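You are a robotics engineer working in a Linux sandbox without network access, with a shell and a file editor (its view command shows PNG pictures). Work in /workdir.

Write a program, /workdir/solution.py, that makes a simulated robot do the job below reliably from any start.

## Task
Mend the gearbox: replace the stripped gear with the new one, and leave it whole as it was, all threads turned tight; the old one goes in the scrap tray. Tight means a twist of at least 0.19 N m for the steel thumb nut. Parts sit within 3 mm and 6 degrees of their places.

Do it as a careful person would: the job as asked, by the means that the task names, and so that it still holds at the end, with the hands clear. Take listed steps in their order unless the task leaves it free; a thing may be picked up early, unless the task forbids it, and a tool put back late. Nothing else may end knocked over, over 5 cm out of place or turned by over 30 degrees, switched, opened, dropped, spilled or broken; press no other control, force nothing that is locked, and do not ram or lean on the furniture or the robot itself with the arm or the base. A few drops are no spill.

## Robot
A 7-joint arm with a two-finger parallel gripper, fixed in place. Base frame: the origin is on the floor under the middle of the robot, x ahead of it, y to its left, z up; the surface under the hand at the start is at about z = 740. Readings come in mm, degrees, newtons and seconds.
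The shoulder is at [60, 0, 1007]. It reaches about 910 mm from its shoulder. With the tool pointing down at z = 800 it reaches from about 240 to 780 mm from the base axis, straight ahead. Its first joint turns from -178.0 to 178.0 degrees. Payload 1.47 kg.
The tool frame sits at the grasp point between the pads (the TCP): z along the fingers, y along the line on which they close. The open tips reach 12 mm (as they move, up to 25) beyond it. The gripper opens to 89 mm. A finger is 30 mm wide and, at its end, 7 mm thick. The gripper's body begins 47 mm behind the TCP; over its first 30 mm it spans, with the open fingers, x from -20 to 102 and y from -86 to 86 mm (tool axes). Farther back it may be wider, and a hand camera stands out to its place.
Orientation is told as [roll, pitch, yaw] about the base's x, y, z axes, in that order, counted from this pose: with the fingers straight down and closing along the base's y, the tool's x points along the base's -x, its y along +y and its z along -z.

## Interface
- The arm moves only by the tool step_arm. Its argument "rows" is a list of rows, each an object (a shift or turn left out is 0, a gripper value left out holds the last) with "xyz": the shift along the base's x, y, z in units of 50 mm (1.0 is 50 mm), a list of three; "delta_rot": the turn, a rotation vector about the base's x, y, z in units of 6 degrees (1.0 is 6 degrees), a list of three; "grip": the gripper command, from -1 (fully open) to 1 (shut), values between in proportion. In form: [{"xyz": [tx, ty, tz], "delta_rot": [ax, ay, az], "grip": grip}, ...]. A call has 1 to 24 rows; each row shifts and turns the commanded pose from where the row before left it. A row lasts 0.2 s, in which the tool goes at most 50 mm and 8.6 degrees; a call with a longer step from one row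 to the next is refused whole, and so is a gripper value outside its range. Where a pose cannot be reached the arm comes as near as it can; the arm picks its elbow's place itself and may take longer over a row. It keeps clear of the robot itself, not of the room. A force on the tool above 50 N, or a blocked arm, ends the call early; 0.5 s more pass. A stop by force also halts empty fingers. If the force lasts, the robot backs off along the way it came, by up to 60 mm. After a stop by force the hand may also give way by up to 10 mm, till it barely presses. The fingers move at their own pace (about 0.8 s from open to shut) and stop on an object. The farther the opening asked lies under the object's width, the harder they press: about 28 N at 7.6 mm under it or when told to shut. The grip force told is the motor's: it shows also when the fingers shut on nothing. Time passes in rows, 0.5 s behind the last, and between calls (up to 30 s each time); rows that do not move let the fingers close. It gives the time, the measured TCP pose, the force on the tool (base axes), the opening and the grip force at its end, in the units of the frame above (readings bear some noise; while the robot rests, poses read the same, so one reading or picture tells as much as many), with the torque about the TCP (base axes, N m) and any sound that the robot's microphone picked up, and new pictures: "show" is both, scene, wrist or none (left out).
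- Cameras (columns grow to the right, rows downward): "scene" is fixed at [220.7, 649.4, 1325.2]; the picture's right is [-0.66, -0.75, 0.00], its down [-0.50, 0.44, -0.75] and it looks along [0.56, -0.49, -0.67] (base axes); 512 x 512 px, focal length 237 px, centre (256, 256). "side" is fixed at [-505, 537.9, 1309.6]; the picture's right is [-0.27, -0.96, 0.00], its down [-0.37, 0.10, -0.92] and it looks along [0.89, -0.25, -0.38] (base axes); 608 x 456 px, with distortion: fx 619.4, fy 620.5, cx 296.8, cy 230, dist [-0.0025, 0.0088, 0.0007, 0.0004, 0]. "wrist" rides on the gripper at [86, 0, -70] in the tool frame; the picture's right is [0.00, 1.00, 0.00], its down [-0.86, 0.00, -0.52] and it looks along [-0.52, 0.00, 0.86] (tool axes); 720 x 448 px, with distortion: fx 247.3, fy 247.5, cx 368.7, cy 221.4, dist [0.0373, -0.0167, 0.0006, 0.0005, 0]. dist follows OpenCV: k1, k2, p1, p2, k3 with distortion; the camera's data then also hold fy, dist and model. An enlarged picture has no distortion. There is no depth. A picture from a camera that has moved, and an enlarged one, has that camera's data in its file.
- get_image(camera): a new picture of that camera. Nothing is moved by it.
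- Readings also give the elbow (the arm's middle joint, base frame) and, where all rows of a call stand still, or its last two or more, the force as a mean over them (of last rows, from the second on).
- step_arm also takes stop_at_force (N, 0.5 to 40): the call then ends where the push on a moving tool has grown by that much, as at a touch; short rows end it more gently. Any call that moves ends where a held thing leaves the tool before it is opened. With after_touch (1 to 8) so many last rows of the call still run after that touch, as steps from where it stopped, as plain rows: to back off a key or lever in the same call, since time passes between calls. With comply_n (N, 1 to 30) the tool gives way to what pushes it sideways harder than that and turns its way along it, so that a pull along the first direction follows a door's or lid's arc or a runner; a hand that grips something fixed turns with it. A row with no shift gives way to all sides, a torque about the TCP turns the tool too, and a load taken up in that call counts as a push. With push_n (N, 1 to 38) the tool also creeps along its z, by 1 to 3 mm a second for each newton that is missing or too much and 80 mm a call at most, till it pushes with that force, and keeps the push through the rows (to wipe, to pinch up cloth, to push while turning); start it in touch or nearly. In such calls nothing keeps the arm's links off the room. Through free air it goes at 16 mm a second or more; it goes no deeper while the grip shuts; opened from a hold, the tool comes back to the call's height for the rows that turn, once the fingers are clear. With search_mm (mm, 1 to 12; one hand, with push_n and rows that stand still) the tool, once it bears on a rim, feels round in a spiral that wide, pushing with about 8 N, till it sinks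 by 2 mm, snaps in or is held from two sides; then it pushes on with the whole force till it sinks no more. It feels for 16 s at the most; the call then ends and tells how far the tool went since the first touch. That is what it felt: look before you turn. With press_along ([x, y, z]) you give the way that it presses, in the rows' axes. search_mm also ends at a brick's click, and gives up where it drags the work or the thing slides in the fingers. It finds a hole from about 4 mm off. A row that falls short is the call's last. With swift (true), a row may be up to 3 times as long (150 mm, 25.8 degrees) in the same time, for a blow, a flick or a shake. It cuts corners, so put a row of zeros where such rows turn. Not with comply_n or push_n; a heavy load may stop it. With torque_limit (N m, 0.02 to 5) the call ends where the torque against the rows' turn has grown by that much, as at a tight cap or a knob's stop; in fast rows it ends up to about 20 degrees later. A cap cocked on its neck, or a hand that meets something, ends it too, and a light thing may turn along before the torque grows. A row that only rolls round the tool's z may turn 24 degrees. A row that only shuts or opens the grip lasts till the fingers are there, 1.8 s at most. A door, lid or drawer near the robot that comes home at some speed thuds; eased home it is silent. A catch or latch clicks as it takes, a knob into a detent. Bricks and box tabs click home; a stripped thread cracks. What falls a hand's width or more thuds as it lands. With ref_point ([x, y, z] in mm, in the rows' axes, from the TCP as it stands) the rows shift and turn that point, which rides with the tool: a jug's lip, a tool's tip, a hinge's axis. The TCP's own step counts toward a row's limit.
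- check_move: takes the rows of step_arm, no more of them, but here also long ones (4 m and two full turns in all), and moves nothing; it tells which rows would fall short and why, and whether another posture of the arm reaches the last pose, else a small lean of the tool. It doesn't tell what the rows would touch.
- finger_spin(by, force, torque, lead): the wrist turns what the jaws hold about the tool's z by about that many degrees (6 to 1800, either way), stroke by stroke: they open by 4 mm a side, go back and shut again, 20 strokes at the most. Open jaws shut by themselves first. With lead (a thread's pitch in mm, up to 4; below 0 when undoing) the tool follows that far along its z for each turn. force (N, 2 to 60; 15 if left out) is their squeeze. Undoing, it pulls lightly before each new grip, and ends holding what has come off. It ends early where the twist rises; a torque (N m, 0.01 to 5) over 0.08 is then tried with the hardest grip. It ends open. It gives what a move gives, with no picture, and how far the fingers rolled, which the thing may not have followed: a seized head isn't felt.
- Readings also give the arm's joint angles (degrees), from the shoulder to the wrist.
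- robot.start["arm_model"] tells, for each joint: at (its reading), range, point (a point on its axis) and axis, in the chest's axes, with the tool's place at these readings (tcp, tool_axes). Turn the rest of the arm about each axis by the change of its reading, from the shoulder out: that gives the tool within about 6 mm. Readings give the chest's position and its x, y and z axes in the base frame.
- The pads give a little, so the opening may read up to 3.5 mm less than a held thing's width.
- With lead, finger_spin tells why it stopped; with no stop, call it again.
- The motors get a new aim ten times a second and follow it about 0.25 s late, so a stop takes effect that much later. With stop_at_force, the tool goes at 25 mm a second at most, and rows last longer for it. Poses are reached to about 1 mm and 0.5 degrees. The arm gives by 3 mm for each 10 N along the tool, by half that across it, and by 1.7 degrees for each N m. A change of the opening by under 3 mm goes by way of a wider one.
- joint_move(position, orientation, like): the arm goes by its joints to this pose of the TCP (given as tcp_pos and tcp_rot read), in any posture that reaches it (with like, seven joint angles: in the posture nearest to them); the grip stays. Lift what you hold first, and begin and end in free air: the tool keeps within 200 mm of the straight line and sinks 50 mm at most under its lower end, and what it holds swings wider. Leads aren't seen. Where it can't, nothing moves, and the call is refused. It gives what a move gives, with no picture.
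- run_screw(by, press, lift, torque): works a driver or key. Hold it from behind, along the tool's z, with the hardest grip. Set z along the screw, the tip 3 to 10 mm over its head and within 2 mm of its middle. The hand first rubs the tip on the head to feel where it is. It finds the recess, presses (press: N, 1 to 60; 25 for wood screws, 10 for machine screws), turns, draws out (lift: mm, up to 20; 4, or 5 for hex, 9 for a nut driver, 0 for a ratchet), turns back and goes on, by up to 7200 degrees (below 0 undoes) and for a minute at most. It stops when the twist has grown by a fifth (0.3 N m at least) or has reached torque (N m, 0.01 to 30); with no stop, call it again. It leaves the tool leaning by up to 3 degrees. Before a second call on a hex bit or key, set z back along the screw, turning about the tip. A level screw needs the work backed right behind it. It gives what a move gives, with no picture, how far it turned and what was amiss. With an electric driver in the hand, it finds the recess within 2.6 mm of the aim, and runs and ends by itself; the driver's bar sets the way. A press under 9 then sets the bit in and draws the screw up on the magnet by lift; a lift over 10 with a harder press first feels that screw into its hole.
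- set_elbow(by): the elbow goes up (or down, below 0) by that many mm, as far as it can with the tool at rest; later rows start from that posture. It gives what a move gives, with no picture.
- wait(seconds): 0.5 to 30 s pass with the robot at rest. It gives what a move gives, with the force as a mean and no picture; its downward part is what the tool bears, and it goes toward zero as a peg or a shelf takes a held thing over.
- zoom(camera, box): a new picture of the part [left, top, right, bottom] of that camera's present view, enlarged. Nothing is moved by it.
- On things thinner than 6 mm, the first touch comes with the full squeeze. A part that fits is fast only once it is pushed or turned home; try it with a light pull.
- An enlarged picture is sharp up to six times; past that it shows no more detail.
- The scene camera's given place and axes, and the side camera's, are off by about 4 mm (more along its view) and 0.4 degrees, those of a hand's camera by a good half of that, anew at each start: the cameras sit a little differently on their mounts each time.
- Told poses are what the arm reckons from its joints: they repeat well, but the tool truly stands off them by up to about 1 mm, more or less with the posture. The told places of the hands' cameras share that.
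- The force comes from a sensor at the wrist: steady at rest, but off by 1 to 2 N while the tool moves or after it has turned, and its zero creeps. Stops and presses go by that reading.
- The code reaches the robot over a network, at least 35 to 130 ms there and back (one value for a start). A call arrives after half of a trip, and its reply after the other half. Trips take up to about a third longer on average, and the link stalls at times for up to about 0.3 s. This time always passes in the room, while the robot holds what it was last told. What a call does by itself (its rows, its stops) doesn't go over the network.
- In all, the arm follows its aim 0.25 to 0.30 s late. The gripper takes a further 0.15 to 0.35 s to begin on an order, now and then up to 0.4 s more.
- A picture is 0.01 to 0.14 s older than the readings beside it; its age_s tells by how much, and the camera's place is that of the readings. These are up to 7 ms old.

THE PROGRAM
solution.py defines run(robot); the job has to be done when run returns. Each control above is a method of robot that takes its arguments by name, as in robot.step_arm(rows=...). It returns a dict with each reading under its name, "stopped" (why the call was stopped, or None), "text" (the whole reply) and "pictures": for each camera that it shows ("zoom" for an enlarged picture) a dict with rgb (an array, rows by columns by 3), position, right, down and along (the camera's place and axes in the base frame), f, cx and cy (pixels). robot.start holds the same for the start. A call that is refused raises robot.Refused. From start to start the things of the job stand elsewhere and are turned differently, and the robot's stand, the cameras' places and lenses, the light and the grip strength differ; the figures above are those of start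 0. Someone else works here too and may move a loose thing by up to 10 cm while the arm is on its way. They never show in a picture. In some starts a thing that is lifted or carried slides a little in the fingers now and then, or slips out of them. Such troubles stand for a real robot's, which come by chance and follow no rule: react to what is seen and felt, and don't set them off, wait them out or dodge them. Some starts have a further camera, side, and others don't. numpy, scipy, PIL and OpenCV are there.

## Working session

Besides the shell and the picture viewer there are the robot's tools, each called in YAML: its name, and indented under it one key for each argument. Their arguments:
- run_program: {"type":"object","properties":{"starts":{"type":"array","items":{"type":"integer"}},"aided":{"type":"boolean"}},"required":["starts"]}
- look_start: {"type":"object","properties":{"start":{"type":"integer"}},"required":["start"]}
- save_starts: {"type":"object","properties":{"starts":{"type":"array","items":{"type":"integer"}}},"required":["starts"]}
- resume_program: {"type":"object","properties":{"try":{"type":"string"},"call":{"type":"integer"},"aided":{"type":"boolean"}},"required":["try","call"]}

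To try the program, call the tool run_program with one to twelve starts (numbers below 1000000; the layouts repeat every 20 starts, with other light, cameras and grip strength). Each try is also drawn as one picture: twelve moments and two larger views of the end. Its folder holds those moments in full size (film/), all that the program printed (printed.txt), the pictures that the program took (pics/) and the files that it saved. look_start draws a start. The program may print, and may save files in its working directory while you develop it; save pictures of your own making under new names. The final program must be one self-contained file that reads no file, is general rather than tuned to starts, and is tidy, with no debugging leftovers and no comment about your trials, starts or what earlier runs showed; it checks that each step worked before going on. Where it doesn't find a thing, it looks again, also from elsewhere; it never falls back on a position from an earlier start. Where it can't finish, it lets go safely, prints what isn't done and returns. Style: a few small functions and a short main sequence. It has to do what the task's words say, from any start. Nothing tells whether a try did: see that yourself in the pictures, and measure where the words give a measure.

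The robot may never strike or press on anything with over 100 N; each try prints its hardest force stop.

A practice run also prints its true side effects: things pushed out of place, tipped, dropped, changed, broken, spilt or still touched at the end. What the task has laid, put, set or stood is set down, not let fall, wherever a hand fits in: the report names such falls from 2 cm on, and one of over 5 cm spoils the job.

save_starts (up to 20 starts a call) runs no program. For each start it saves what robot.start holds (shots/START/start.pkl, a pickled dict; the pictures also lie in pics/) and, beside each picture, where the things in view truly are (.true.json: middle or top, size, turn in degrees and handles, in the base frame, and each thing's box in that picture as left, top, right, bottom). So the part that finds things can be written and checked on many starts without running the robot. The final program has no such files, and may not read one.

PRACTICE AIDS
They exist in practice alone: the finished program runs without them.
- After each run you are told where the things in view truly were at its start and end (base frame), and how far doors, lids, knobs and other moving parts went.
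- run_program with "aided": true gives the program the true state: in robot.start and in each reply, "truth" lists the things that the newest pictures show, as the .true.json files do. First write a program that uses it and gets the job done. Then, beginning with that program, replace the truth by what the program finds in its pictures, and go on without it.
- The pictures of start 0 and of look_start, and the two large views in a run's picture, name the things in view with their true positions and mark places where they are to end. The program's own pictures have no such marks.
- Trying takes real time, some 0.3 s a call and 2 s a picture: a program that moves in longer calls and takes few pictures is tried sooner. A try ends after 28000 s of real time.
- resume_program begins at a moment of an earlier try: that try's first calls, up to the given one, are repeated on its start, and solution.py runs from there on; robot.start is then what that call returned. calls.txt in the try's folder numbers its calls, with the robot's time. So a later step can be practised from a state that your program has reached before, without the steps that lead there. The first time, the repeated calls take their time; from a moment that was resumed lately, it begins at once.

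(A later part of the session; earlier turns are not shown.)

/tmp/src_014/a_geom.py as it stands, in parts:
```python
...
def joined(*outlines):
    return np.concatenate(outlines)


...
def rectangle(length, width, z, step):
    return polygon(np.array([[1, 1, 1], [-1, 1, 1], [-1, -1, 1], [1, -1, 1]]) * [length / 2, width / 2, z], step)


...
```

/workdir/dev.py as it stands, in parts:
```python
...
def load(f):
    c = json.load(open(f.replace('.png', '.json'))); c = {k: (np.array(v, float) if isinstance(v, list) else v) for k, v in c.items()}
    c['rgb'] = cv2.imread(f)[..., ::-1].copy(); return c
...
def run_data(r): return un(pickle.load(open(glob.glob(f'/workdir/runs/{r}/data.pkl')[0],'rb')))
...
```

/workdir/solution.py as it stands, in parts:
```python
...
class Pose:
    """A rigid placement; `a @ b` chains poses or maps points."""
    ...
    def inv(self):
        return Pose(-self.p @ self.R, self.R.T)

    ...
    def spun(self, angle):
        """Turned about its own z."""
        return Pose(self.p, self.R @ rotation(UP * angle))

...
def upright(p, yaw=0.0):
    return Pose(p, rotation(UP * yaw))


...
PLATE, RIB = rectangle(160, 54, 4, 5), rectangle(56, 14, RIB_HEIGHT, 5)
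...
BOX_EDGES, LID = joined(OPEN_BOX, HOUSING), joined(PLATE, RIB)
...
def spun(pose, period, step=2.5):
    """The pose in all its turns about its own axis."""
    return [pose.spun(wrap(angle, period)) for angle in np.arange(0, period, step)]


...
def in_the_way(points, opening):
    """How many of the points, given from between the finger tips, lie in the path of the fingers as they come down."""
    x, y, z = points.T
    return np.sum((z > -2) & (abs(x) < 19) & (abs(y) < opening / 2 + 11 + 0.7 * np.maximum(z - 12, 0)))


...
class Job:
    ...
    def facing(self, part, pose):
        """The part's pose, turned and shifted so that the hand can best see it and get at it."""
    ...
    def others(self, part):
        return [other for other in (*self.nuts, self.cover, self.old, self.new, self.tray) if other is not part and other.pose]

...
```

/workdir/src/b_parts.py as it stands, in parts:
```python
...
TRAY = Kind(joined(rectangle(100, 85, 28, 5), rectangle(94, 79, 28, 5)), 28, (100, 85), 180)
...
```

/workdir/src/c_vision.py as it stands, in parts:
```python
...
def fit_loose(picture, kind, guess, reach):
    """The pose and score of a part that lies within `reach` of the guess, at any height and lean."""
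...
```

View /workdir/my/m.png

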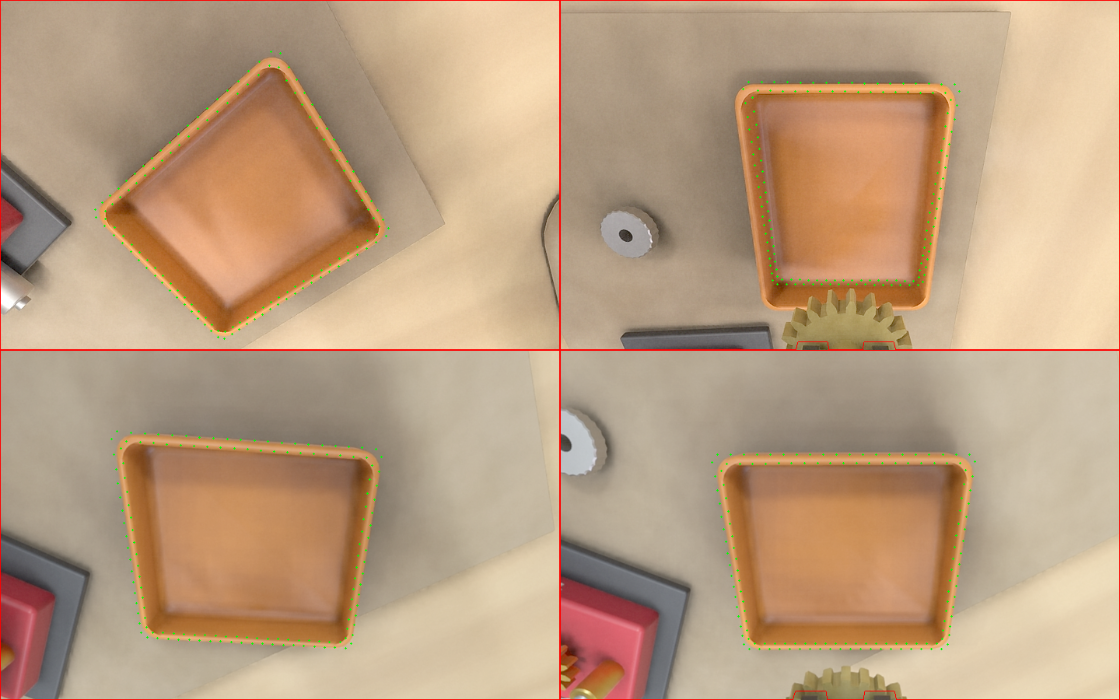

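```bash
cd /workdir && sed -n '/== lay the str/,$p' runs/018_start9/log.txt | cut -c1-150 | sed -n 1,9p; cat > t27.py <<'E'
exec(open('dev.py').read())
import sys
V=[]
for r in glob.glob('runs/01[248]_start*'):
    V+=[(r[5:],)+tuple(x) for x in run_data(r[5:])['sees'] if 'tray' in x[0]][:2]
def rounded(l,w,z,step):
    e=rectangle(l,w,z,step); m=abs(e.mean(1)); return e[(m[:,0]<l/2-5)|(m[:,1]<w/2-5)]
outs={'now':TRAY.outline,'floor':joined(rectangle(100,85,28,3),rectangle(94,79,28,8),rectangle(92,77,4,10)),'outer':rectangle(100,85,28,5),'o2':joined(rectangle(100,85,28,3),rectangle(94,79,28,10))}
for r,n,p,g,reach,pose,sc in sorted(V,key=lambda v:v[0]):
    s=r.ljust(12)
    for k,o in outs.items():
        K=TRAY._replace(outline=o); q,c=fit_loose(p,K,g,reach); s+=' | %s %.0f %.0f %.0f t%.0f %.2f'%(k,*q.p,q.tilt,c)
    print(s,flush=True)
E
python3 t27.py
```

```text
    ===== lay the stripped gear in the scrap tray after call 96
97 t214 336.1 -37.5 870.8 | -0.1 0.2 -171.0 F -0.4 0.2 0.1 Mz 0.0 w 60.0 0 q7 -39
    phases [8.99 9.03] 0.83 [-0.27  0.3   0.  ] 0.18
99 t217 371.6 -27.4 870.3 | 0.2 -0.1 -102.2 F -0.4 0.2 0.3 Mz 0.0 w 60.0 0 q7 -97
    sees stripped gear [373.17 -19.95 786.52] [-0.12 -0.47 -0.48] tilt 0.1 score 0.85 
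101 t219 371.5 -27.5 842.7 | 0.2 -0.1 -102.2 F -0.1 0.3 0.2 Mz 0.0 w 24.8 0 q7 -96
102 t221 371.3 -27.9 820.8 | 0.2 -0.1 -102.2 F -0.7 0.2 1.9 Mz 0.0 w 24.8 0 q7 -95 stop_a=5
103 t222 371.7 -28.0 820.8 | 0.1 0.0 -102.2 F -0.5 -0.1 2.5 Mz 0.01 w 12.8 28 q7 -95
104 t224 371.1 -27.7 840.0 | 0.1 0.0 -102.2 F -0.2 0.1 -0.1 Mz 0.0 w 12.8 28 q7 -96 stop_a=10
012_start10  | now 385 469 750 t1 0.85 | floor 386 469 749 t1 0.86 | outer 386 469 749 t1 0.85 | o2 386 469 749 t1 0.88
012_start11  | now 356 457 751 t0 0.86 | floor 356 457 749 t1 0.86 | outer 356 457 750 t2 0.82 | o2 356 457 750 t2 0.84
012_start12  | now 409 458 749 t0 0.87 | floor 409 458 749 t0 0.85 | outer 409 458 749 t0 0.86 | o2 409 458 749 t0 0.88
012_start13  | now 543 477 746 t8 0.83 | floor 545 479 741 t5 0.80 | outer 547 478 733 t6 0.88 | o2 543 478 740 t7 0.82
012_start14  | now 424 497 749 t0 0.87 | floor 424 497 749 t0 0.86 | outer 424 497 749 t0 0.86 | o2 424 497 749 t0 0.89
012_start15  | now 330 401 749 t0 0.87 | floor 330 401 749 t1 0.87 | outer 330 401 749 t1 0.85 | o2 330 401 749 t1 0.88
012_start16  | now 347 448 749 t1 0.87 | floor 347 448 749 t1 0.88 | outer 347 448 749 t1 0.87 | o2 347 448 749 t1 0.89
012_start17  | now 246 479 750 t2 0.86 | floor 245 479 748 t1 0.84 | outer 246 479 749 t0 0.86 | o2 246 480 749 t0 0.88
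012_start18  | now 279 422 750 t1 0.86 | floor 280 422 749 t2 0.86 | outer 280 422 749 t2 0.84 | o2 280 422 749 t2 0.86
012_start19  | now 325 435 750 t1 0.86 | floor 325 435 750 t1 0.88 | outer 325 435 750 t1 0.85 | o2 325 435 750 t1 0.87
012_start5   | now 430 549 750 t0 0.86 | floor 430 549 750 t0 0.85 | outer 430 549 750 t0 0.85 | o2 430 549 750 t0 0.86
012_start8   | now 392 604 748 t13 0.84 | floor 392 604 748 t13 0.85 | outer 394 602 736 t13 0.88 | o2 391 604 750 t11 0.86
014_start20  | now 426 408 749 t1 0.85 | floor 425 408 749 t2 0.85 | outer 425 408 750 t2 0.84 | o2 426 408 749 t1 0.86
014_start21  | now 455 425 746 t9 0.80 | floor 455 425 746 t7 0.84 | outer 455 428 734 t7 0.90 | o2 455 425 746 t7 0.85
014_start22  | now 395 360 751 t1 0.86 | floor 395 359 750 t1 0.86 | outer 395 360 750 t1 0.84 | o2 395 360 750 t1 0.86
014_start23  | now 350 432 749 t0 0.87 | floor 350 433 749 t2 0.84 | outer 350 432 749 t0 0.86 | o2 350 432 749 t0 0.88
014_start24  | now 485 361 751 t3 0.85 | floor 485 362 749 t0 0.88 | outer 485 362 749 t0 0.86 | o2 485 362 749 t0 0.88
014_start26  | now 407 529 750 t1 0.86 | floor 406 529 750 t0 0.86 | outer 406 528 750 t0 0.85 | o2 406 529 750 t0 0.88
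014_start27  | now 266 429 749 t1 0.87 | floor 266 429 749 t1 0.89 | outer 266 429 749 t1 0.87 | o2 266 429 749 t1 0.88
014_start29  | now 444 146 749 t0 0.86 | floor 444 145 749 t0 0.85 | outer 444 145 749 t0 0.85 | o2 444 145 749 t0 0.88
018_start26  | now 406 528 751 t0 0.84 | floor 406 529 750 t1 0.84 | outer 406 529 750 t1 0.84 | o2 406 529 750 t1 0.85
018_start26  | now 406 528 751 t0 0.84 | floor 406 528 749 t1 0.85 | outer 406 528 750 t2 0.80 | o2 406 528 750 t2 0.83
018_start9   | now 443 145 749 t0 0.86 | floor 443 145 749 t0 0.84 | outer 443 145 749 t0 0.85 | o2 443 145 749 t0 0.87
018_start9   | now 444 152 734 t11 0.68 | floor 443 145 749 t0 0.73 | outer 439 145 719 t4 0.82 | o2 443 145 749 t0 0.72
```

```bash
cd /workdir && cat > ld.py <<'E'
import runpy, io, zlib, base64, pickle, types
G={}
def load_state(run, n):
    exec(open('solution.py').read(), G); G['log']=lambda *a: print(*a)
    u=pickle.Unpickler(io.BytesIO(zlib.decompress(base64.b64decode(open(f'runs/{run}/state_{n}.txt').read())))); u.persistent_load=lambda n: None if n=='robot' else G[n]
    return u.load()[0]
E
python3 - <<'E'
from ld import *
job=load_state('018_start9',96); globals().update(G)
pose=upright([373.17,-19.95,786.5],-102.2); part=job.old
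points = joined(job.box @ BOX_EDGES, job.cover.pose @ RIB, *(other.edges for other in job.others(part)))[:, 0]
for turn in range(0,180,15):
    print(turn,[in_the_way((pose.spun(turn)@Pose([s,0,9])).inv()@points,25.2) for s in (0,-8,8)])
print(pose.inv()@job.facing(part,pose).p)
E
```

```text
0 [np.int64(17), np.int64(42), np.int64(0)]
15 [np.int64(12), np.int64(38), np.int64(0)]
30 [np.int64(14), np.int64(39), np.int64(0)]
45 [np.int64(20), np.int64(44), np.int64(0)]
60 [np.int64(31), np.int64(44), np.int64(5)]
75 [np.int64(37), np.int64(40), np.int64(16)]
90 [np.int64(36), np.int64(36), np.int64(30)]
105 [np.int64(30), np.int64(30), np.int64(30)]
120 [np.int64(30), np.int64(30), np.int64(30)]
135 [np.int64(36), np.int64(24), np.int64(36)]
150 [np.int64(37), np.int64(8), np.int64(43)]
165 [np.int64(27), np.int64(2), np.int64(44)]
[8. 0. 0.]
```

```bash
cd /workdir && ls && wc -l src/* && cat build.sh && cat src/a_geom.py src/b_parts.py
```

```text
base.py
brief.sh
build.sh
dev.py
ed.py
ld.py
mont.py
my
pics
runs
shots
solution.py
src
start0
t1.py
t10.py
t11.py
t12.py
t13.py
t14.py
t15.py
t16.py
t17.py
t18.py
t19.py
t2.py
t20.py
t21.py
t22.py
t23.py
t24.py
t25.py
t26.py
t27.py
t3.py
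t4.py
t4b.py
t5.py
t6.py
t7.py
t8.py
t9.py
tools_truth.py
vis.py
x1.py
xdrop.py
xres.py
  116 src/a_geom.py
   76 src/b_parts.py
  284 src/c_vision.py
  144 src/d_find.py
  183 src/e_hand.py
  282 src/f_job.py
  273 src/g_steps.py
   56 src/z_dev.py
 1414 total
#!/bin/bash
# build.sh [dev [statefile|- [stop-step]]]
cd /workdir; python3 - "$@" <<'P'
import glob,sys,re
fs=sorted(glob.glob('src/[a-y]_*.py'))
s='\n\n\n'.join(open(f).read().strip() for f in fs)+'\n'
if 'dev' in sys.argv:
    s+=open('src/z_dev.py').read()
    if len(sys.argv)>2 and sys.argv[2]!='-': s+='_STATE = %r\n'%open(sys.argv[2]).read()
    if len(sys.argv)>3: s+='_STOP = %r\n'%sys.argv[3]
else:
    s=re.sub(r"(?m)^ *(if .*: )?(log|keep)\(.*\n","",s); s=re.sub(r"; (log|keep)\(.*","",s)
open('solution.py','w').write(s); compile(s,'solution.py','exec')
P
date
"""Replace the stripped gear of the gearbox.

The thumb nuts and the cover are taken off and parked on the mat, the old gear is laid in the scrap tray, the new one
is meshed in, and cover and nuts go back on. Parts are located by fitting their outlines to the hand camera's pictures.
Lengths are in mm, angles in degrees. A part's frame lies in the middle of its underside, with z up.
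"""
from collections import namedtuple

import cv2
import numpy as np
from scipy.optimize import least_squares
from scipy.spatial.transform import Rotation

UP = np.array([0.0, 0.0, 1.0])


class Failed(Exception):
    """A step did not work."""


# ---------------------------------------------------------------- geometry

class Pose:
    """A rigid placement; `a @ b` chains poses or maps points."""

    def __init__(self, p=(0, 0, 0), R=np.eye(3)):
        self.p, self.R = np.array(p, float), np.array(R, float)

    def __matmul__(self, other):
        if isinstance(other, Pose):
            return Pose(self @ other.p, self.R @ other.R)
        return np.asarray(other, float) @ self.R.T + self.p

    def inv(self):
        return Pose(-self.p @ self.R, self.R.T)

    def moved(self, shift, turn=(0, 0, 0)):
        """Shifted along, and turned about its own origin round, the base axes."""
        return Pose(self.p + shift, rotation(turn) @ self.R)

    def spun(self, angle):
        """Turned about its own z."""
        return Pose(self.p, self.R @ rotation(UP * angle))

    def at_height(self, z):
        return Pose([*self.p[:2], z], self.R)

    @property
    def yaw(self):
        return bearing(self.R[:, 0])

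    @property
    def tilt(self):
        return np.degrees(np.arccos(np.clip(self.R[2, 2], -1, 1)))


def rotation(vector):
    return Rotation.from_rotvec(np.array(vector, float), degrees=True).as_matrix()


def turn_between(a, b):
    return Rotation.from_matrix(b.R @ a.R.T).as_rotvec(degrees=True)


def slant(a, b):
    """The angle between the z axes of two poses."""
    return (a.inv() @ b).tilt


def upright(p, yaw=0.0):
    return Pose(p, rotation(UP * yaw))


def wrap(angle, period=360):
    return (angle + period / 2) % period - period / 2


def bearing(v):
    return np.degrees(np.arctan2(v[1], v[0]))


def polar(radius, angle, z=0.0):
    a = np.radians(angle)
    return np.stack(np.broadcast_arrays(radius * np.cos(a), radius * np.sin(a), z), -1).astype(float)


def apart(a, b):
    """Level distance between two points."""
    return np.hypot(a[0] - b[0], a[1] - b[1])


# An outline is an array of short straight edges, each given by its two ends.

def joined(*outlines):
    return np.concatenate(outlines)


def polygon(corners, step):
    edges = []
    for a, b in zip(corners, np.roll(corners, -1, 0)):
        line = np.linspace(a, b, max(1, round(np.linalg.norm(b - a) / step)) + 1)
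        edges += zip(line, line[1:])
    return np.array(edges)


def circle(radius, z, count=24):
    return polygon(polar(radius, np.arange(count) * 360 / count, z), np.inf)


def rectangle(length, width, z, step):
    return polygon(np.array([[1, 1, 1], [-1, 1, 1], [-1, -1, 1], [1, -1, 1]]) * [length / 2, width / 2, z], step)


def toothed(count, profile, z, step):
    """A wheel's rim from the (radius, angle) corners of one tooth."""
    return polygon(np.array([polar(r, a + i * 360 / count, z) for i in range(count) for r, a in profile]), step)
# ---------------------------------------------------------------- the parts

def gear_rim(count):
    flank = [(count + rise, np.degrees(half / (count + rise))) for rise, half in ((-2.3, 1.57), (-0.44, 1.6), (1.86, 0.65))]
    return toothed(count, [(r, -a) for r, a in flank] + flank[::-1], 8, 2.5)


def knurls(radius, z):
    """Half of a thumb nut's rim."""
    rim = toothed(24, [(radius, 0), (radius - 0.5, 7.5)], z, np.inf)
    return rim[rim[..., 0].mean(1) > 2]


# The gearbox's frame is that of its cover when fitted.
STUDS = [Pose([x, 0, 4]) for x in (-69, 69)]
PINION_SEAT, GEAR_SEAT, WHEEL_SEAT = (Pose([x, 0, -18]) for x in (-44, -11.5, 33))
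BOX_HEIGHT, RIB_HEIGHT, STUD_HEIGHT = 55, 18, 7
PITCH, THREAD_LENGTH = 1.0, 6.0
MAT_SIZE, MAT_THICKNESS = (560, 245), 11

GEAR_BORE, NUT_BORE, STUD_TOP = circle(2.7, 17, 20), circle(3.25, 14), circle(2.05, STUD_HEIGHT)
HUB = joined(circle(7.1, 17), GEAR_BORE)
NUT_RIMS = joined(knurls(12, 14), knurls(12.5, 5.5) * [-1, 1, 1])
PLATE, RIB = rectangle(160, 54, 4, 5), rectangle(56, 14, RIB_HEIGHT, 5)
HOUSING = joined(rectangle(160, 54, -18, 5), rectangle(184, 78, -47, 5))
CLOSED_BOX = joined(PLATE, *(stud @ circle(12, 14) for stud in STUDS))
OPEN_BOX = joined(PINION_SEAT @ HUB, WHEEL_SEAT @ HUB, *(stud @ STUD_TOP[::2] for stud in STUDS))
BOX_EDGES, LID = joined(OPEN_BOX, HOUSING), joined(PLATE, RIB)

# outline: its edges as seen from above, about `top` over its underside; size: length and width; period: the turn after
# which it looks the same; grip: its width between the pads; tips: the finger tips' height on it.
Kind = namedtuple("Kind", "outline top size period grip tips", defaults=[None, None])
GEAR = Kind(joined(gear_rim(20), HUB), 17, (44, 44), 18, 14.2, 9)
NUT = Kind(joined(circle(11.75, 14, 36), NUT_BORE), 14, (25, 25), 1, 24.3, 2.5)
COVER = Kind(joined(PLATE, *(stud @ circle(3.7, 0, 16) for stud in STUDS)), 4, (160, 54), 180, 14.1, 6)
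TRAY = Kind(joined(rectangle(100, 85, 28, 5), rectangle(94, 79, 28, 5)), 28, (100, 85), 180)

# A nut lies upright, on its rim with its collar toward +x, or upside down. Its knurled drum's middle is then this high:
WAISTS = [9.5, 12.2, 4.5]
ON_RIM = Pose(WAISTS[1] * UP, rotation([0, -90, 0])) @ Pose(-WAISTS[0] * UP)


def flat_nut(quarters):
    """The bore of an upright or upturned nut and the rims whose bevels don't show from -x: far upper and near lower."""
    return joined(NUT_BORE, NUT_RIMS + (WAISTS[quarters] - WAISTS[0]) * UP)


def nut_on_rim(eye):
    """The edges that show of a nut on its rim, as seen from a point."""
    eye, drums = ON_RIM.inv() @ eye, [(12, 5, 14, 20), (7, 0, 5, 180)]
    sides = [polar(radius, bearing(eye) + side, [z, z + 1]) for radius, bottom, top, spacing in drums
             for side in range(-90, 91, spacing) for z in np.arange(bottom + 1, top - 1, 2.5)]
    edges = joined(sides, NUT.outline, circle(11.75, 5, 36), circle(7, 0), circle(3.25, 0))
    x, y, z = (edges.mean(1) + np.arange(1.5, 40, 1.5)[:, None, None] * eye / np.linalg.norm(eye)).T
    hidden = sum((np.hypot(x, y) < radius - 0.4) & (bottom < z) & (z < top) for radius, bottom, top, _ in drums)
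    return ON_RIM @ edges[~hidden.any(1)]


class Part:
    """A loose thing: the pose where it was last seen or lost, and the quarter turns by which it has tumbled over there."""

    def __init__(self, name, kind):
        self.name, self.kind = name, kind
        self.pose, self.lost, self.quarters = None, False, 0

    @property
    def on_rim(self):
        return self.quarters == 1

    @property
    def edges(self):
        return self.pose @ self.kind.outline

    @property
    def hull(self):
        return self.pose @ joined(self.kind.outline * [1.2, 1.2, 1], self.kind.outline * [1, 1, 0])
```

```bash
cd /workdir && cat src/c_vision.py
```

```text
# ---------------------------------------------------------------- seeing

FAINT = 0.03
LOOSE = [3, 3, 5, 5, 5, 5]


def camera_pose(picture):
    return Pose(picture["position"], np.column_stack([picture[k] for k in ("right", "down", "along")]))


def pixels(picture, camera, points):
    """Where points show in a picture; those behind the camera or far aside land outside of it."""
    x, y, z = np.moveaxis(camera.inv() @ points, -1, 0)
    x, y = x / np.maximum(z, 1), y / np.maximum(z, 1)
    k1, k2, p1, p2, k3 = picture.get("dist", np.zeros(5))
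    r2 = np.minimum(x * x + y * y, 3.2)
    gain = 1 + r2 * (k1 + r2 * (k2 + r2 * k3))
    x, y = x * gain + 2 * p1 * x * y + p2 * (r2 + 2 * x * x), y * gain + 2 * p2 * x * y + p1 * (r2 + 2 * y * y)
    return np.stack([picture["cx"] + picture["f"] * x, picture["cy"] + picture.get("fy", picture["f"]) * y], -1)


def blank(mask, uv):
    cv2.fillConvexPoly(mask, cv2.convexHull(np.clip(uv, -9999, 9999).reshape(-1, 2).astype(np.int32)), 0)


def without(picture, hulls):
    """The picture, with whatever lies within some sets of points left aside."""
    free = picture["free"].copy()
    for hull in hulls:
        blank(free, pixels(picture, picture["camera"], hull))
    return dict(picture, free=free)


class TopView:
    """A picture redrawn on a level square round `centre`: columns run along x, rows along y, `res` mm apart."""

    def __init__(self, picture, centre, half, res):
        camera = picture.get("camera") or camera_pose(picture)
        self.eye, self.res, self.corner = camera.p, res, np.array(centre, float) - [half, half, 0]
        ticks = np.arange(0, 2 * half, res)
        self.grid = self.corner + np.stack([*np.meshgrid(ticks, ticks), np.zeros((len(ticks),) * 2)], -1)
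        uv = np.clip(pixels(picture, camera, self.grid), -9, 9999).astype(np.float32)
        rgb = picture["rgb"].astype(np.float32)
        self.seen = cv2.remap(picture.get("free", np.ones(rgb.shape[:2], np.uint8)), uv, None, cv2.INTER_NEAREST)
        self.rgb = cv2.remap(rgb, uv, None, cv2.INTER_LINEAR, borderMode=cv2.BORDER_REPLICATE)

    def project(self, points):
        rays = points - self.eye
        return (self.eye - self.corner + rays * (self.corner[2] - self.eye[2]) / rays[..., 2:])[..., :2] / self.res

    def trace(self, edges):
        """The middles and unit normals of edges as they show here."""
        ends = self.project(edges)
        normal = (ends[:, 1] - ends[:, 0])[:, ::-1] * [1, -1]
        return ends.mean(1), normal / (np.linalg.norm(normal, axis=1, keepdims=True) + 1e-9)

    def gradients(self, blur):
        """Per pixel: the colour gradient's direction at double angle (two values) and its squared size."""
        smooth, level = (cv2.GaussianBlur(self.rgb, (0, 0), sigma) for sigma in (blur, 10))
        gy, gx = np.gradient(smooth, axis=(0, 1)) / (level + 15) * blur
        field = np.stack([gx * gx - gy * gy, 2 * gx * gy, gx * gx + gy * gy], -1).sum(2)
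        return field * cv2.erode(self.seen, np.ones((5, 5), np.uint8))[..., None]

    def directions(self, blur):
        """Edge directions, weighted alike for all but the faintest edges."""
        field = self.gradients(blur)
        return field[..., :2] / (field[..., 2:] + FAINT ** 2)


def sample(image, uv):
    return cv2.remap(image, np.clip(uv, -9, 9999).astype(np.float32), None, cv2.INTER_LINEAR)


def doubled(normal):
    return np.stack([normal[:, 0] ** 2 - normal[:, 1] ** 2, 2 * normal[:, 0] * normal[:, 1]], -1).astype(np.float32)


def search(view, outline, guesses, reach, blur=1.5):
    """Slide each guessed pose up to `reach` along the level; return the one that fits best and its score (0..1)."""
    n = int(reach / view.res)
    pad = 2 * n + 1
    field = view.directions(blur)
    a, b = (np.pad(field[..., k], pad) for k in (0, 1))
    best = None, -np.inf
    for pose in guesses:
        uv, normal = view.trace(pose @ outline)
        starts = np.clip(np.rint(uv).astype(int) + pad - n, 0, len(a) - pad)
        score = np.zeros((pad, pad), np.float32)
        for (u, v), (c, s) in zip(starts, doubled(normal) / len(uv)):
            score += c * a[v:v + pad, u:u + pad] + s * b[v:v + pad, u:u + pad]
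        if score.max() > best[1]:
            v, u = np.unravel_index(score.argmax(), score.shape)
            scale = view.res * (view.eye - (pose @ outline).mean((0, 1)))[2] / (view.eye - view.corner)[2]
            best = pose.moved([(u - n) * scale, (v - n) * scale, 0]), score.max()
    return best


def nearest_edges(view, field, edges, reach):
    """For each outline edge: its normal, and the place and weight of the best picture edge within `reach` pixels."""
    uv, normal = view.trace(edges)
    steps = np.arange(-reach, reach + 0.1, 0.5)
    values = sample(field, uv[:, None] + steps[:, None] * normal[:, None])
    strength = np.sqrt(np.maximum(0, (values[..., :2] * doubled(normal)[:, None]).sum(-1)))
    peaks = (strength[:, 1:-1] >= strength[:, 2:]) & (strength[:, 1:-1] > strength[:, :-2])
    merit = peaks * np.sqrt(strength[:, 1:-1]) * np.exp(-(steps[1:-1] / reach) ** 2)
    rows, k = np.arange(len(uv)), merit.argmax(1) + 1
    left, top, right = (strength[rows, k + i] for i in (-1, 0, 1))
    offset = steps[k] + 0.25 * np.clip((right - left) / np.maximum(2 * top - left - right, 1e-6), -1, 1)
    return normal, uv + offset[:, None] * normal, peaks.any(1) * top ** 2 / (top ** 2 + FAINT ** 2)


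def agreement(view, field, edges):
    """How well the picture bears out an outline (up to 1), leaving aside up to half of it where it is hidden."""
    uv, normal = view.trace(edges)
    shown = max(sample(view.seen, uv[None]).sum(), len(uv) / 2)
    return (sample(field, uv[None])[0] * doubled(normal)).sum() / shown


def refine(view, outline, pose, slack, reaches=(6, 4, 3, 2, 2, 2)):
    """Fit a pose to the view's edges and score it. `slack` tells how freely it may shift along and turn about its axes."""
    field, slack, x = view.gradients(1.0), np.array(slack, float), np.zeros(6)

    def placed(x):
        return pose @ Pose(x[:3] * slack[:3], rotation(x[3:] * slack[3:]))

    for reach in reaches:
        normal, target, trust = nearest_edges(view, field, placed(x) @ outline, reach)
        miss, *varied = [((view.trace(placed(y) @ outline)[0] - target) * normal).sum(1) for y in (x, *(x + np.eye(6) / 100))]
        slope, step = 100 * (varied - miss), np.zeros(6)
        for _ in range(5):
            weight = trust / (1 + ((miss + step @ slope) * 3 / reach) ** 2) ** 2
            step = np.linalg.solve(slope * weight @ slope.T + np.eye(6), -slope * weight @ miss - x)
        x += step
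    return placed(x), agreement(view, view.directions(1.0), placed(x) @ outline)


def best_fit(fits):
    return max(fits, key=lambda fit: fit[1])


def leading(fits, count):
    """The poses of the best few fits."""
    return [pose for pose, _ in sorted(fits, key=lambda fit: -fit[1])[:count]]


def spun(pose, period, step=2.5):
    """The pose in all its turns about its own axis."""
    return [pose.spun(wrap(angle, period)) for angle in np.arange(0, period, step)]


def leaned(pose, most, step):
    """The pose tipped every way by up to `most`."""
    return [pose] + [pose.moved(0, polar(lean, way)) for lean in np.arange(step, most + 1, step)
                     for way in np.arange(0, 360, 60 * step / lean)]


def part_view(picture, kind, pose, reach):
    return TopView(picture, pose @ (kind.top * UP), reach + 0.75 * kind.size[0], max(0.2, kind.size[0] / 300))


def tipped_wheel(view, kind, edges, rough):
    """A rough pose for a gear or a nut that may lie aslant: all leans are tried about the bore, where `rough` has it."""
    bore, field = rough @ (kind.top * UP), view.directions(2.5)
    sight = (bore - view.eye) / (view.eye - bore)[2]
    ways = [way for depth in range(-8, 13, 4) for way in leaned(upright(bore + depth * sight, bearing(sight)), 56, 7)]
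    guesses = [pose @ Pose(-kind.top * UP) for way in ways for pose in spun(way, kind.period, 3)]
    return max(guesses, key=lambda pose: agreement(view, field, pose @ edges))


def tipped_plate(picture, kind, guess, reach):
    """A rough pose for the cover or the tray that may lie aslant, found in ever finer steps."""
    pose = upright(guess.p)
    for res, turns, lean, rise in ((2, 180, 45, 16), (1, 10, 14, 12), (0.5, 5, 5, 4)):
        view = TopView(picture, pose @ (kind.top * UP), reach + 0.75 * kind.size[0], res)
        guesses = [way.moved(z * UP) for turned in spun(pose, turns, 2 * res) for way in leaned(turned, lean, 4.5 * res)
                   for z in np.arange(-rise, rise + 1, 4 * res)]
        pose, reach = search(view, kind.outline[::2], guesses, reach, 1.2)[0], 7 * res
    return pose


def fit_knurls(picture, rough, slack, quarters=0):
    """A closer fit of a nut that lies upright or upside down."""
    view, edges = TopView(picture, rough @ (NUT.top * UP), 28, 0.12), flat_nut(quarters)
    away = rough.spun(bearing((rough.p - view.eye) @ rough.R))
    pose, score = refine(view, edges, search(view, edges, spun(away, 15, 1.5), 1, 2.5)[0], slack)
    return pose.spun(-(rough.inv() @ pose).yaw), score


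def fit_flat_nut(picture, guess, reach, quarters):
    """The pose and score of a nut that lies upright or upside down, and may lean on something."""
    view, face = part_view(picture, NUT, guess, reach), joined(circle(11.75, WAISTS[quarters] + 4.5, 36), NUT_BORE)
    level, _ = search(view, NUT_BORE, [search(view, face, [guess], reach, 3)[0]], 6, 2)
    leaning = tipped_wheel(view, NUT, flat_nut(quarters), level)
    return best_fit(fit_knurls(picture, rough, LOOSE, quarters) for rough in (level, leaning))


def fit_nut_on_rim(picture, guess, reach):
    """The pose and score of a nut on its rim. The score allows for its faces mirroring the ground."""
    coarse, fine = (TopView(picture, guess.p + WAISTS[1] * UP, reach + 25, res) for res in (0.4, 0.2))
    fits = [search(coarse, nut_on_rim(way.inv() @ fine.eye), [way], reach)
            for rise in (0, -MAT_THICKNESS) for way in spun(guess.moved(rise * UP), 360, 6)]
    pose, score = best_fit(refine(fine, nut_on_rim(pose.inv() @ fine.eye), pose, [3, 3, 1, 0, 1, 5]) for pose in leading(fits, 8))
    return pose, score + 0.12


def fit_loose(picture, kind, guess, reach):
    """The pose and score of a part that lies within `reach` of the guess, at any height and lean."""
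    view = part_view(picture, kind, guess, reach)
    fit = refine(view, kind.outline, search(view, kind.outline, spun(guess, kind.period), reach, 2)[0], LOOSE)
    if kind is NUT:
        return fit_knurls(picture, fit[0], LOOSE) if fit[1] > 0.4 else fit
    if fit[1] > 0.68:
        return fit
    if kind is GEAR:
        rough = tipped_wheel(view, GEAR, GEAR.outline, search(view, GEAR_BORE, [guess], reach, 2)[0])
    else:
        rough = tipped_plate(picture, kind, guess, reach)
    return best_fit([fit, refine(view, kind.outline, rough, LOOSE)])


def fit_any_way(picture, kind, guess, reach):
    """The pose and score of a loose part, and the quarter turns by which it has tumbled over."""
    pose, score = fit_loose(picture, kind, guess, reach)
    fits, guess = [(pose, score, 0)], upright(guess.p)
    if kind is NUT and (score < 0.8 or pose.tilt > 3):
        fits += [(*fit_flat_nut(picture, guess, reach, quarters), quarters) for quarters in (0, 2)]
        fits += [(*fit_nut_on_rim(picture, guess, reach), 1)]
    return best_fit(fits)


def fit_held(picture, kind, expected):
    """The pose and score of a part between the pads, which leave it free to slide and swing in their plane only."""
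    view, top = part_view(picture, kind, expected, 12), Pose(kind.top * UP)
    fits, slack = [], [3, 1, 3, 0, 3, 2]
    for sag in range(0, 12, 2):
        swung = [pose for swing in range(-18, 19, 3) for pose in
                 spun(expected @ top.moved(-sag * UP, [0, swing, 0]) @ top.inv(), GEAR.period if kind is GEAR else 1, 3)]
        fits.append(search(view, kind.outline, swung, 6, 2))
    if kind is NUT:
        return best_fit(fit_knurls(picture, pose, slack) for pose in leading(fits, 3))
    return best_fit(refine(view, kind.outline, pose, slack, (4, 3, 2, 2)) for pose in leading(fits, 3))


def scan(picture, kind, near):
    """The likeliest pose of an upright part within 130 mm of a place: on the mat, beside it, or up on the gearbox."""
    fits = []
    for rise in (-MAT_THICKNESS, 0, 18, 37, BOX_HEIGHT):
        guess = upright(near.p + rise * UP, near.yaw)
        view = TopView(picture, guess @ (kind.top * UP), 130 + kind.size[0] / 2, 0.4 + kind.size[0] / 200)
        fits.append(search(view, kind.outline, spun(guess, kind.period, 3), 130))
    log('scan', [(f[0].p, round(float(f[1]), 2)) for f in fits]); keep('scan', [picture, near])
    return best_fit(fits)


def fit_exactly(picture, kind, guess, reach):
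    """The pose of a part that has the guess's height and lean."""
    view = part_view(picture, kind, guess, reach)
    pose, _ = search(view, kind.outline, spun(guess, min(kind.period, 18), 1.5), reach, 2)
    edges, turn = (NUT_BORE, 0) if kind is NUT else (kind.outline, 3)
    return refine(view, edges, pose, [2, 2, 0, 0, 0, turn], (4, 3, 2, 2))[0]


def fit_box(pictures, outline, near):
    """A rough pose and score of the gearbox, from pictures that were taken high over a place near it."""
    fits = []
    for picture in pictures:
        view = TopView(picture, near, 260, 1.5)
        pose, _ = search(view, outline, spun(Pose(near), 360, 2), 150)
        fits.append(refine(view, outline, pose, [3, 3, 5, 0, 0, 3], (3, 2, 2)))
    return best_fit(fits)


def fit_open_box(picture, guess, reach):
    """The open gearbox's pose, its score, and the pose in which the middle gear meshes with both of its neighbours."""
    view = TopView(picture, guess.p, 80 + reach, 0.25)
    ways = [pose for way in (guess, guess.spun(180)) for pose in spun(way, 12, 0.75)]
    box, score = refine(view, OPEN_BOX, search(view, OPEN_BOX, ways, reach, 2)[0], [2, 2, 0, 0, 0, 2], (3, 2, 2))
    phases = []
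    for teeth, seat in ((24, WHEEL_SEAT), (12, PINION_SEAT)):
        gear, _ = search(view, gear_rim(teeth), spun(box @ seat, 360 / teeth, 1), 1)
        gear, _ = refine(view, gear_rim(teeth), gear, [0.3, 0.3, 0, 0, 0, 3], (3, 2, 2))
        phases.append(GEAR.period / 2 - wrap(gear.yaw - box.yaw) * teeth / 20)
    log('phases', np.array(phases), score, box.p - guess.p, wrap(box.yaw - guess.yaw, 180))
    return box, score, box @ GEAR_SEAT.spun(phases[0] + wrap(phases[1] - phases[0], GEAR.period) / 2)
```

```bash
cd /workdir && cat src/d_find.py
```

```text
# ---------------------------------------------------------------- the bench as a whole

BENCH = 750
SHOULDER = np.array([60.0, 0.0, 1007.0])
REACH = 715
MAP_RES = 3
CAMERA_PRINT = np.array([[-105, 0, 0], [-85, 20, 0], [-85, -20, 0], [-50, 0, 0], [0, 55, 0], [0, -55, 0]])


def disc(diameter):
    return cv2.getStructuringElement(cv2.MORPH_ELLIPSE, (int(diameter / MAP_RES) | 1,) * 2)


def smoothed(image, mm):
    return cv2.GaussianBlur(image.astype(np.float32), (0, 0), mm / MAP_RES)


def stands_out(image, size):
    """How much a map exceeds its surroundings in patches narrower than `size`."""
    return cv2.morphologyEx(image.astype(np.float32), cv2.MORPH_TOPHAT, disc(size))


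def logs(view):
    return np.moveaxis(np.log(cv2.GaussianBlur(view.rgb, (0, 0), 0.8) + 15), 2, 0)


def best_places(grid, score, count, spacing, reach):
    score = np.where(np.linalg.norm((grid - SHOULDER)[..., :2], axis=2) < reach, score, 0)
    places = []
    while len(places) < count and score.max() > 0:
        places.append(grid.reshape(-1, 3)[score.argmax()])
        score[np.linalg.norm(grid - places[-1], axis=2) < spacing] = 0
    return places


def gearbox_hints(pictures):
    """Places where the pictures show a dark grey or red thing of the gearbox's size on a brown ground."""
    views = [TopView(picture, [*SHOULDER[:2], BENCH + 40], 780, MAP_RES) for picture in pictures]
    score = 0
    for view in views:
        r, g, b = logs(view)
        dark = np.minimum(stands_out(-g, 170), 2 * stands_out(b - g, 170))
        score = score + smoothed(np.minimum(dark, 0.6) * (b - r < 0.3) * view.seen, 25)
    return best_places(views[0].grid, score / (1 + sum(view.seen for view in views)), 3, 200, REACH)


def small_things(picture, near):
    """Places round `near` where a picture has edges that run every way."""
    view = TopView(picture, near.p + 10 * UP, 150, 1)
    field = view.directions(1.0)
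    strength, alike = (cv2.GaussianBlur(values, (0, 0), 8) for values in (np.linalg.norm(field, axis=2), field))
    score = strength - np.linalg.norm(alike, axis=2)
    return [Pose(place - 10 * UP) for place in best_places(view.grid, score * (score > 0.45), 2, 35, REACH + 150)]


class Bench:
    """A map of the bench from several pictures: where the mat lies, and where things stand."""

    def __init__(self, pictures, centre):
        views = [TopView(picture, centre, 480, MAP_RES) for picture in pictures]
        self.grid, self.z = views[0].grid, centre[2]
        colours = np.ma.median(np.ma.array([logs(v) for v in views], mask=[[v.seen == 0] * 3 for v in views]), 0)
        ring = abs(np.linalg.norm(self.grid - centre, axis=2) - 120) < 20
        r, g, b = (colours - np.ma.median(colours[:, ring], 1)[:, None, None]).filled(0)
        self.grey, self.orange = b - r, np.minimum((r - b) / 2, g - b)
        taken = (self.grey > 0.13) | (self.orange > 0.14) | (r - g > 0.2) | colours.mask[0]
        self.taken = cv2.morphologyEx(taken.astype(np.uint8), cv2.MORPH_CLOSE, disc(12))
        self.bare = (self.taken == 0) & (g > -0.35)
        self.mat = self.find_mat(centre)
        self.open_air = self.clearance(cv2.morphologyEx(self.taken * (self.mat == 0), cv2.MORPH_OPEN, disc(55)))

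    def cells(self, points):
        return np.clip(np.rint((points - self.grid[0, 0])[..., :2] / MAP_RES), 0, len(self.grid) - 1).astype(np.int32)

    def area(self, points, margin=0):
        """The mask of the convex hull of some points."""
        mask = np.zeros(self.grid.shape[:2], np.uint8)
        cv2.fillConvexPoly(mask, cv2.convexHull(self.cells(points).reshape(-1, 2)), 1)
        return cv2.dilate(mask, disc(2 * margin))

    def find_mat(self, centre):
        """The mat is the rectangle round `centre` that is greyer inside its edge than the wood is outside."""
        grey = np.clip(self.grey, -0.3, 0.03)
        step = np.clip(grey - smoothed(grey, 9), -0.03, 0.03) * cv2.erode(self.bare.astype(np.uint8), disc(15))
        fits = []
        for yaw in np.arange(0, 180, 1.5):
            shape = self.area(upright(centre, yaw) @ rectangle(*MAT_SIZE, 0, np.inf))
            score = cv2.filter2D(step.astype(np.float32), -1, shape - smoothed(shape, 6)) * cv2.erode(shape, disc(70))
            fits.append((score.max(), upright(self.grid.reshape(-1, 3)[score.argmax()], yaw)))
        return self.area(max(fits, key=lambda fit: fit[0])[1] @ rectangle(*MAT_SIZE, 0, np.inf))

    def spots(self, width, count):
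        """Places where something grey or white, about `width` across, lies on the mat or the wood."""
        inner, outer = disc(0.8 * width), disc(width + 50)
        score = cv2.filter2D(np.clip(self.grey / 0.2, 0, 1), -1, inner / inner.sum()) ** 2
        score *= cv2.filter2D(self.bare.astype(float), -1, outer / outer.sum())
        return best_places(self.grid, score * (score > 0.15), count, width, REACH + 150)

    def trays(self):
        """The middles of orange patches of about the tray's size."""
        mask = cv2.morphologyEx((self.orange > 0.14).astype(np.uint8), cv2.MORPH_CLOSE, disc(50))
        _, _, stats, middles = cv2.connectedComponentsWithStats(cv2.morphologyEx(mask, cv2.MORPH_OPEN, disc(60)))
        sizes = abs(np.log(stats[:, cv2.CC_STAT_AREA] * MAP_RES ** 2 / np.prod(TRAY.size)))
        return [self.grid[0, 0] + [*middles[i] * MAP_RES, 0] for i in sizes.argsort()[:3] if sizes[i] < 1]

    def hints(self, kind):
        return [Pose(p) for p in (self.trays() if kind is TRAY else self.spots(kind.size[1], 5))]

    def clearance(self, blocked):
        """A map of the distance from the blocked cells, negative inside of them."""
        outside, inside = (cv2.distanceTransform(mask.astype(np.uint8), cv2.DIST_L2, 5) for mask in (blocked == 0, blocked > 0))
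        return (outside - inside) * MAP_RES

    def least(self, values, points):
        """For each set of points, the least of a map's values under it."""
        cells = self.cells(points)
        return values[cells[..., 1], cells[..., 0]].min(-1)

    def ease(self, pose, wrist):
        """How well a pose suits the hand: clear of tall things, in reach, and near to its present wrist angle."""
        angle, sideways = wrist_angle(pose), turn_between(Pose(), pose.inv() @ within_reach(pose))[0]
        return (min(self.least(self.open_air, pose @ CAMERA_PRINT), 30) - 0.03 * abs(angle - wrist)
                - 3 * max(abs(angle) - 150, 0) - abs(sideways) - 60 * pose.R[2, 0])

    def free_place(self, size, start, parts):
        """A pose for the hand, near its pose `start`, to lay down a part of this size on the mat, clear of other parts."""
        blocked = self.taken | (self.mat == 0)
        for part in parts:
            blocked |= self.area(part.pose @ part.kind.outline)
        clear = self.clearance(blocked)
        footprint = np.concatenate([rectangle(size[0] + 5, width, 0, 14)[:, 0] for width in (20, 60)])
        places = self.grid[::3, ::3][self.mat[::3, ::3] > 0]
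        radius = np.linalg.norm((places - SHOULDER)[:, :2], axis=1)
        effort = 0.03 * np.linalg.norm((places - start.p)[:, :2], axis=1) + 0.3 * abs(radius - np.clip(radius, 300, 660))
        options = []
        for turn in range(-90, 91, 10):
            R = rotation(UP * (start.yaw + turn))
            wrist = wrap(azimuth(places) - 180 - start.yaw - turn)
            room = self.least(clear, places[:, None] + footprint @ R.T)
            score = (np.minimum(room, 25) + 3 * np.minimum(room, 6) - effort - 0.02 * abs(turn) - np.maximum(abs(wrist) - 145, 0)
                     + 0.4 * np.minimum(self.least(self.open_air, places[:, None] + CAMERA_PRINT @ R.T), 30))
            options.append((Pose(places[score.argmax()], R), score.max()))
        log('place', best_fit(options)[0].p, best_fit(options)[1])
        return best_fit(options)[0]
```

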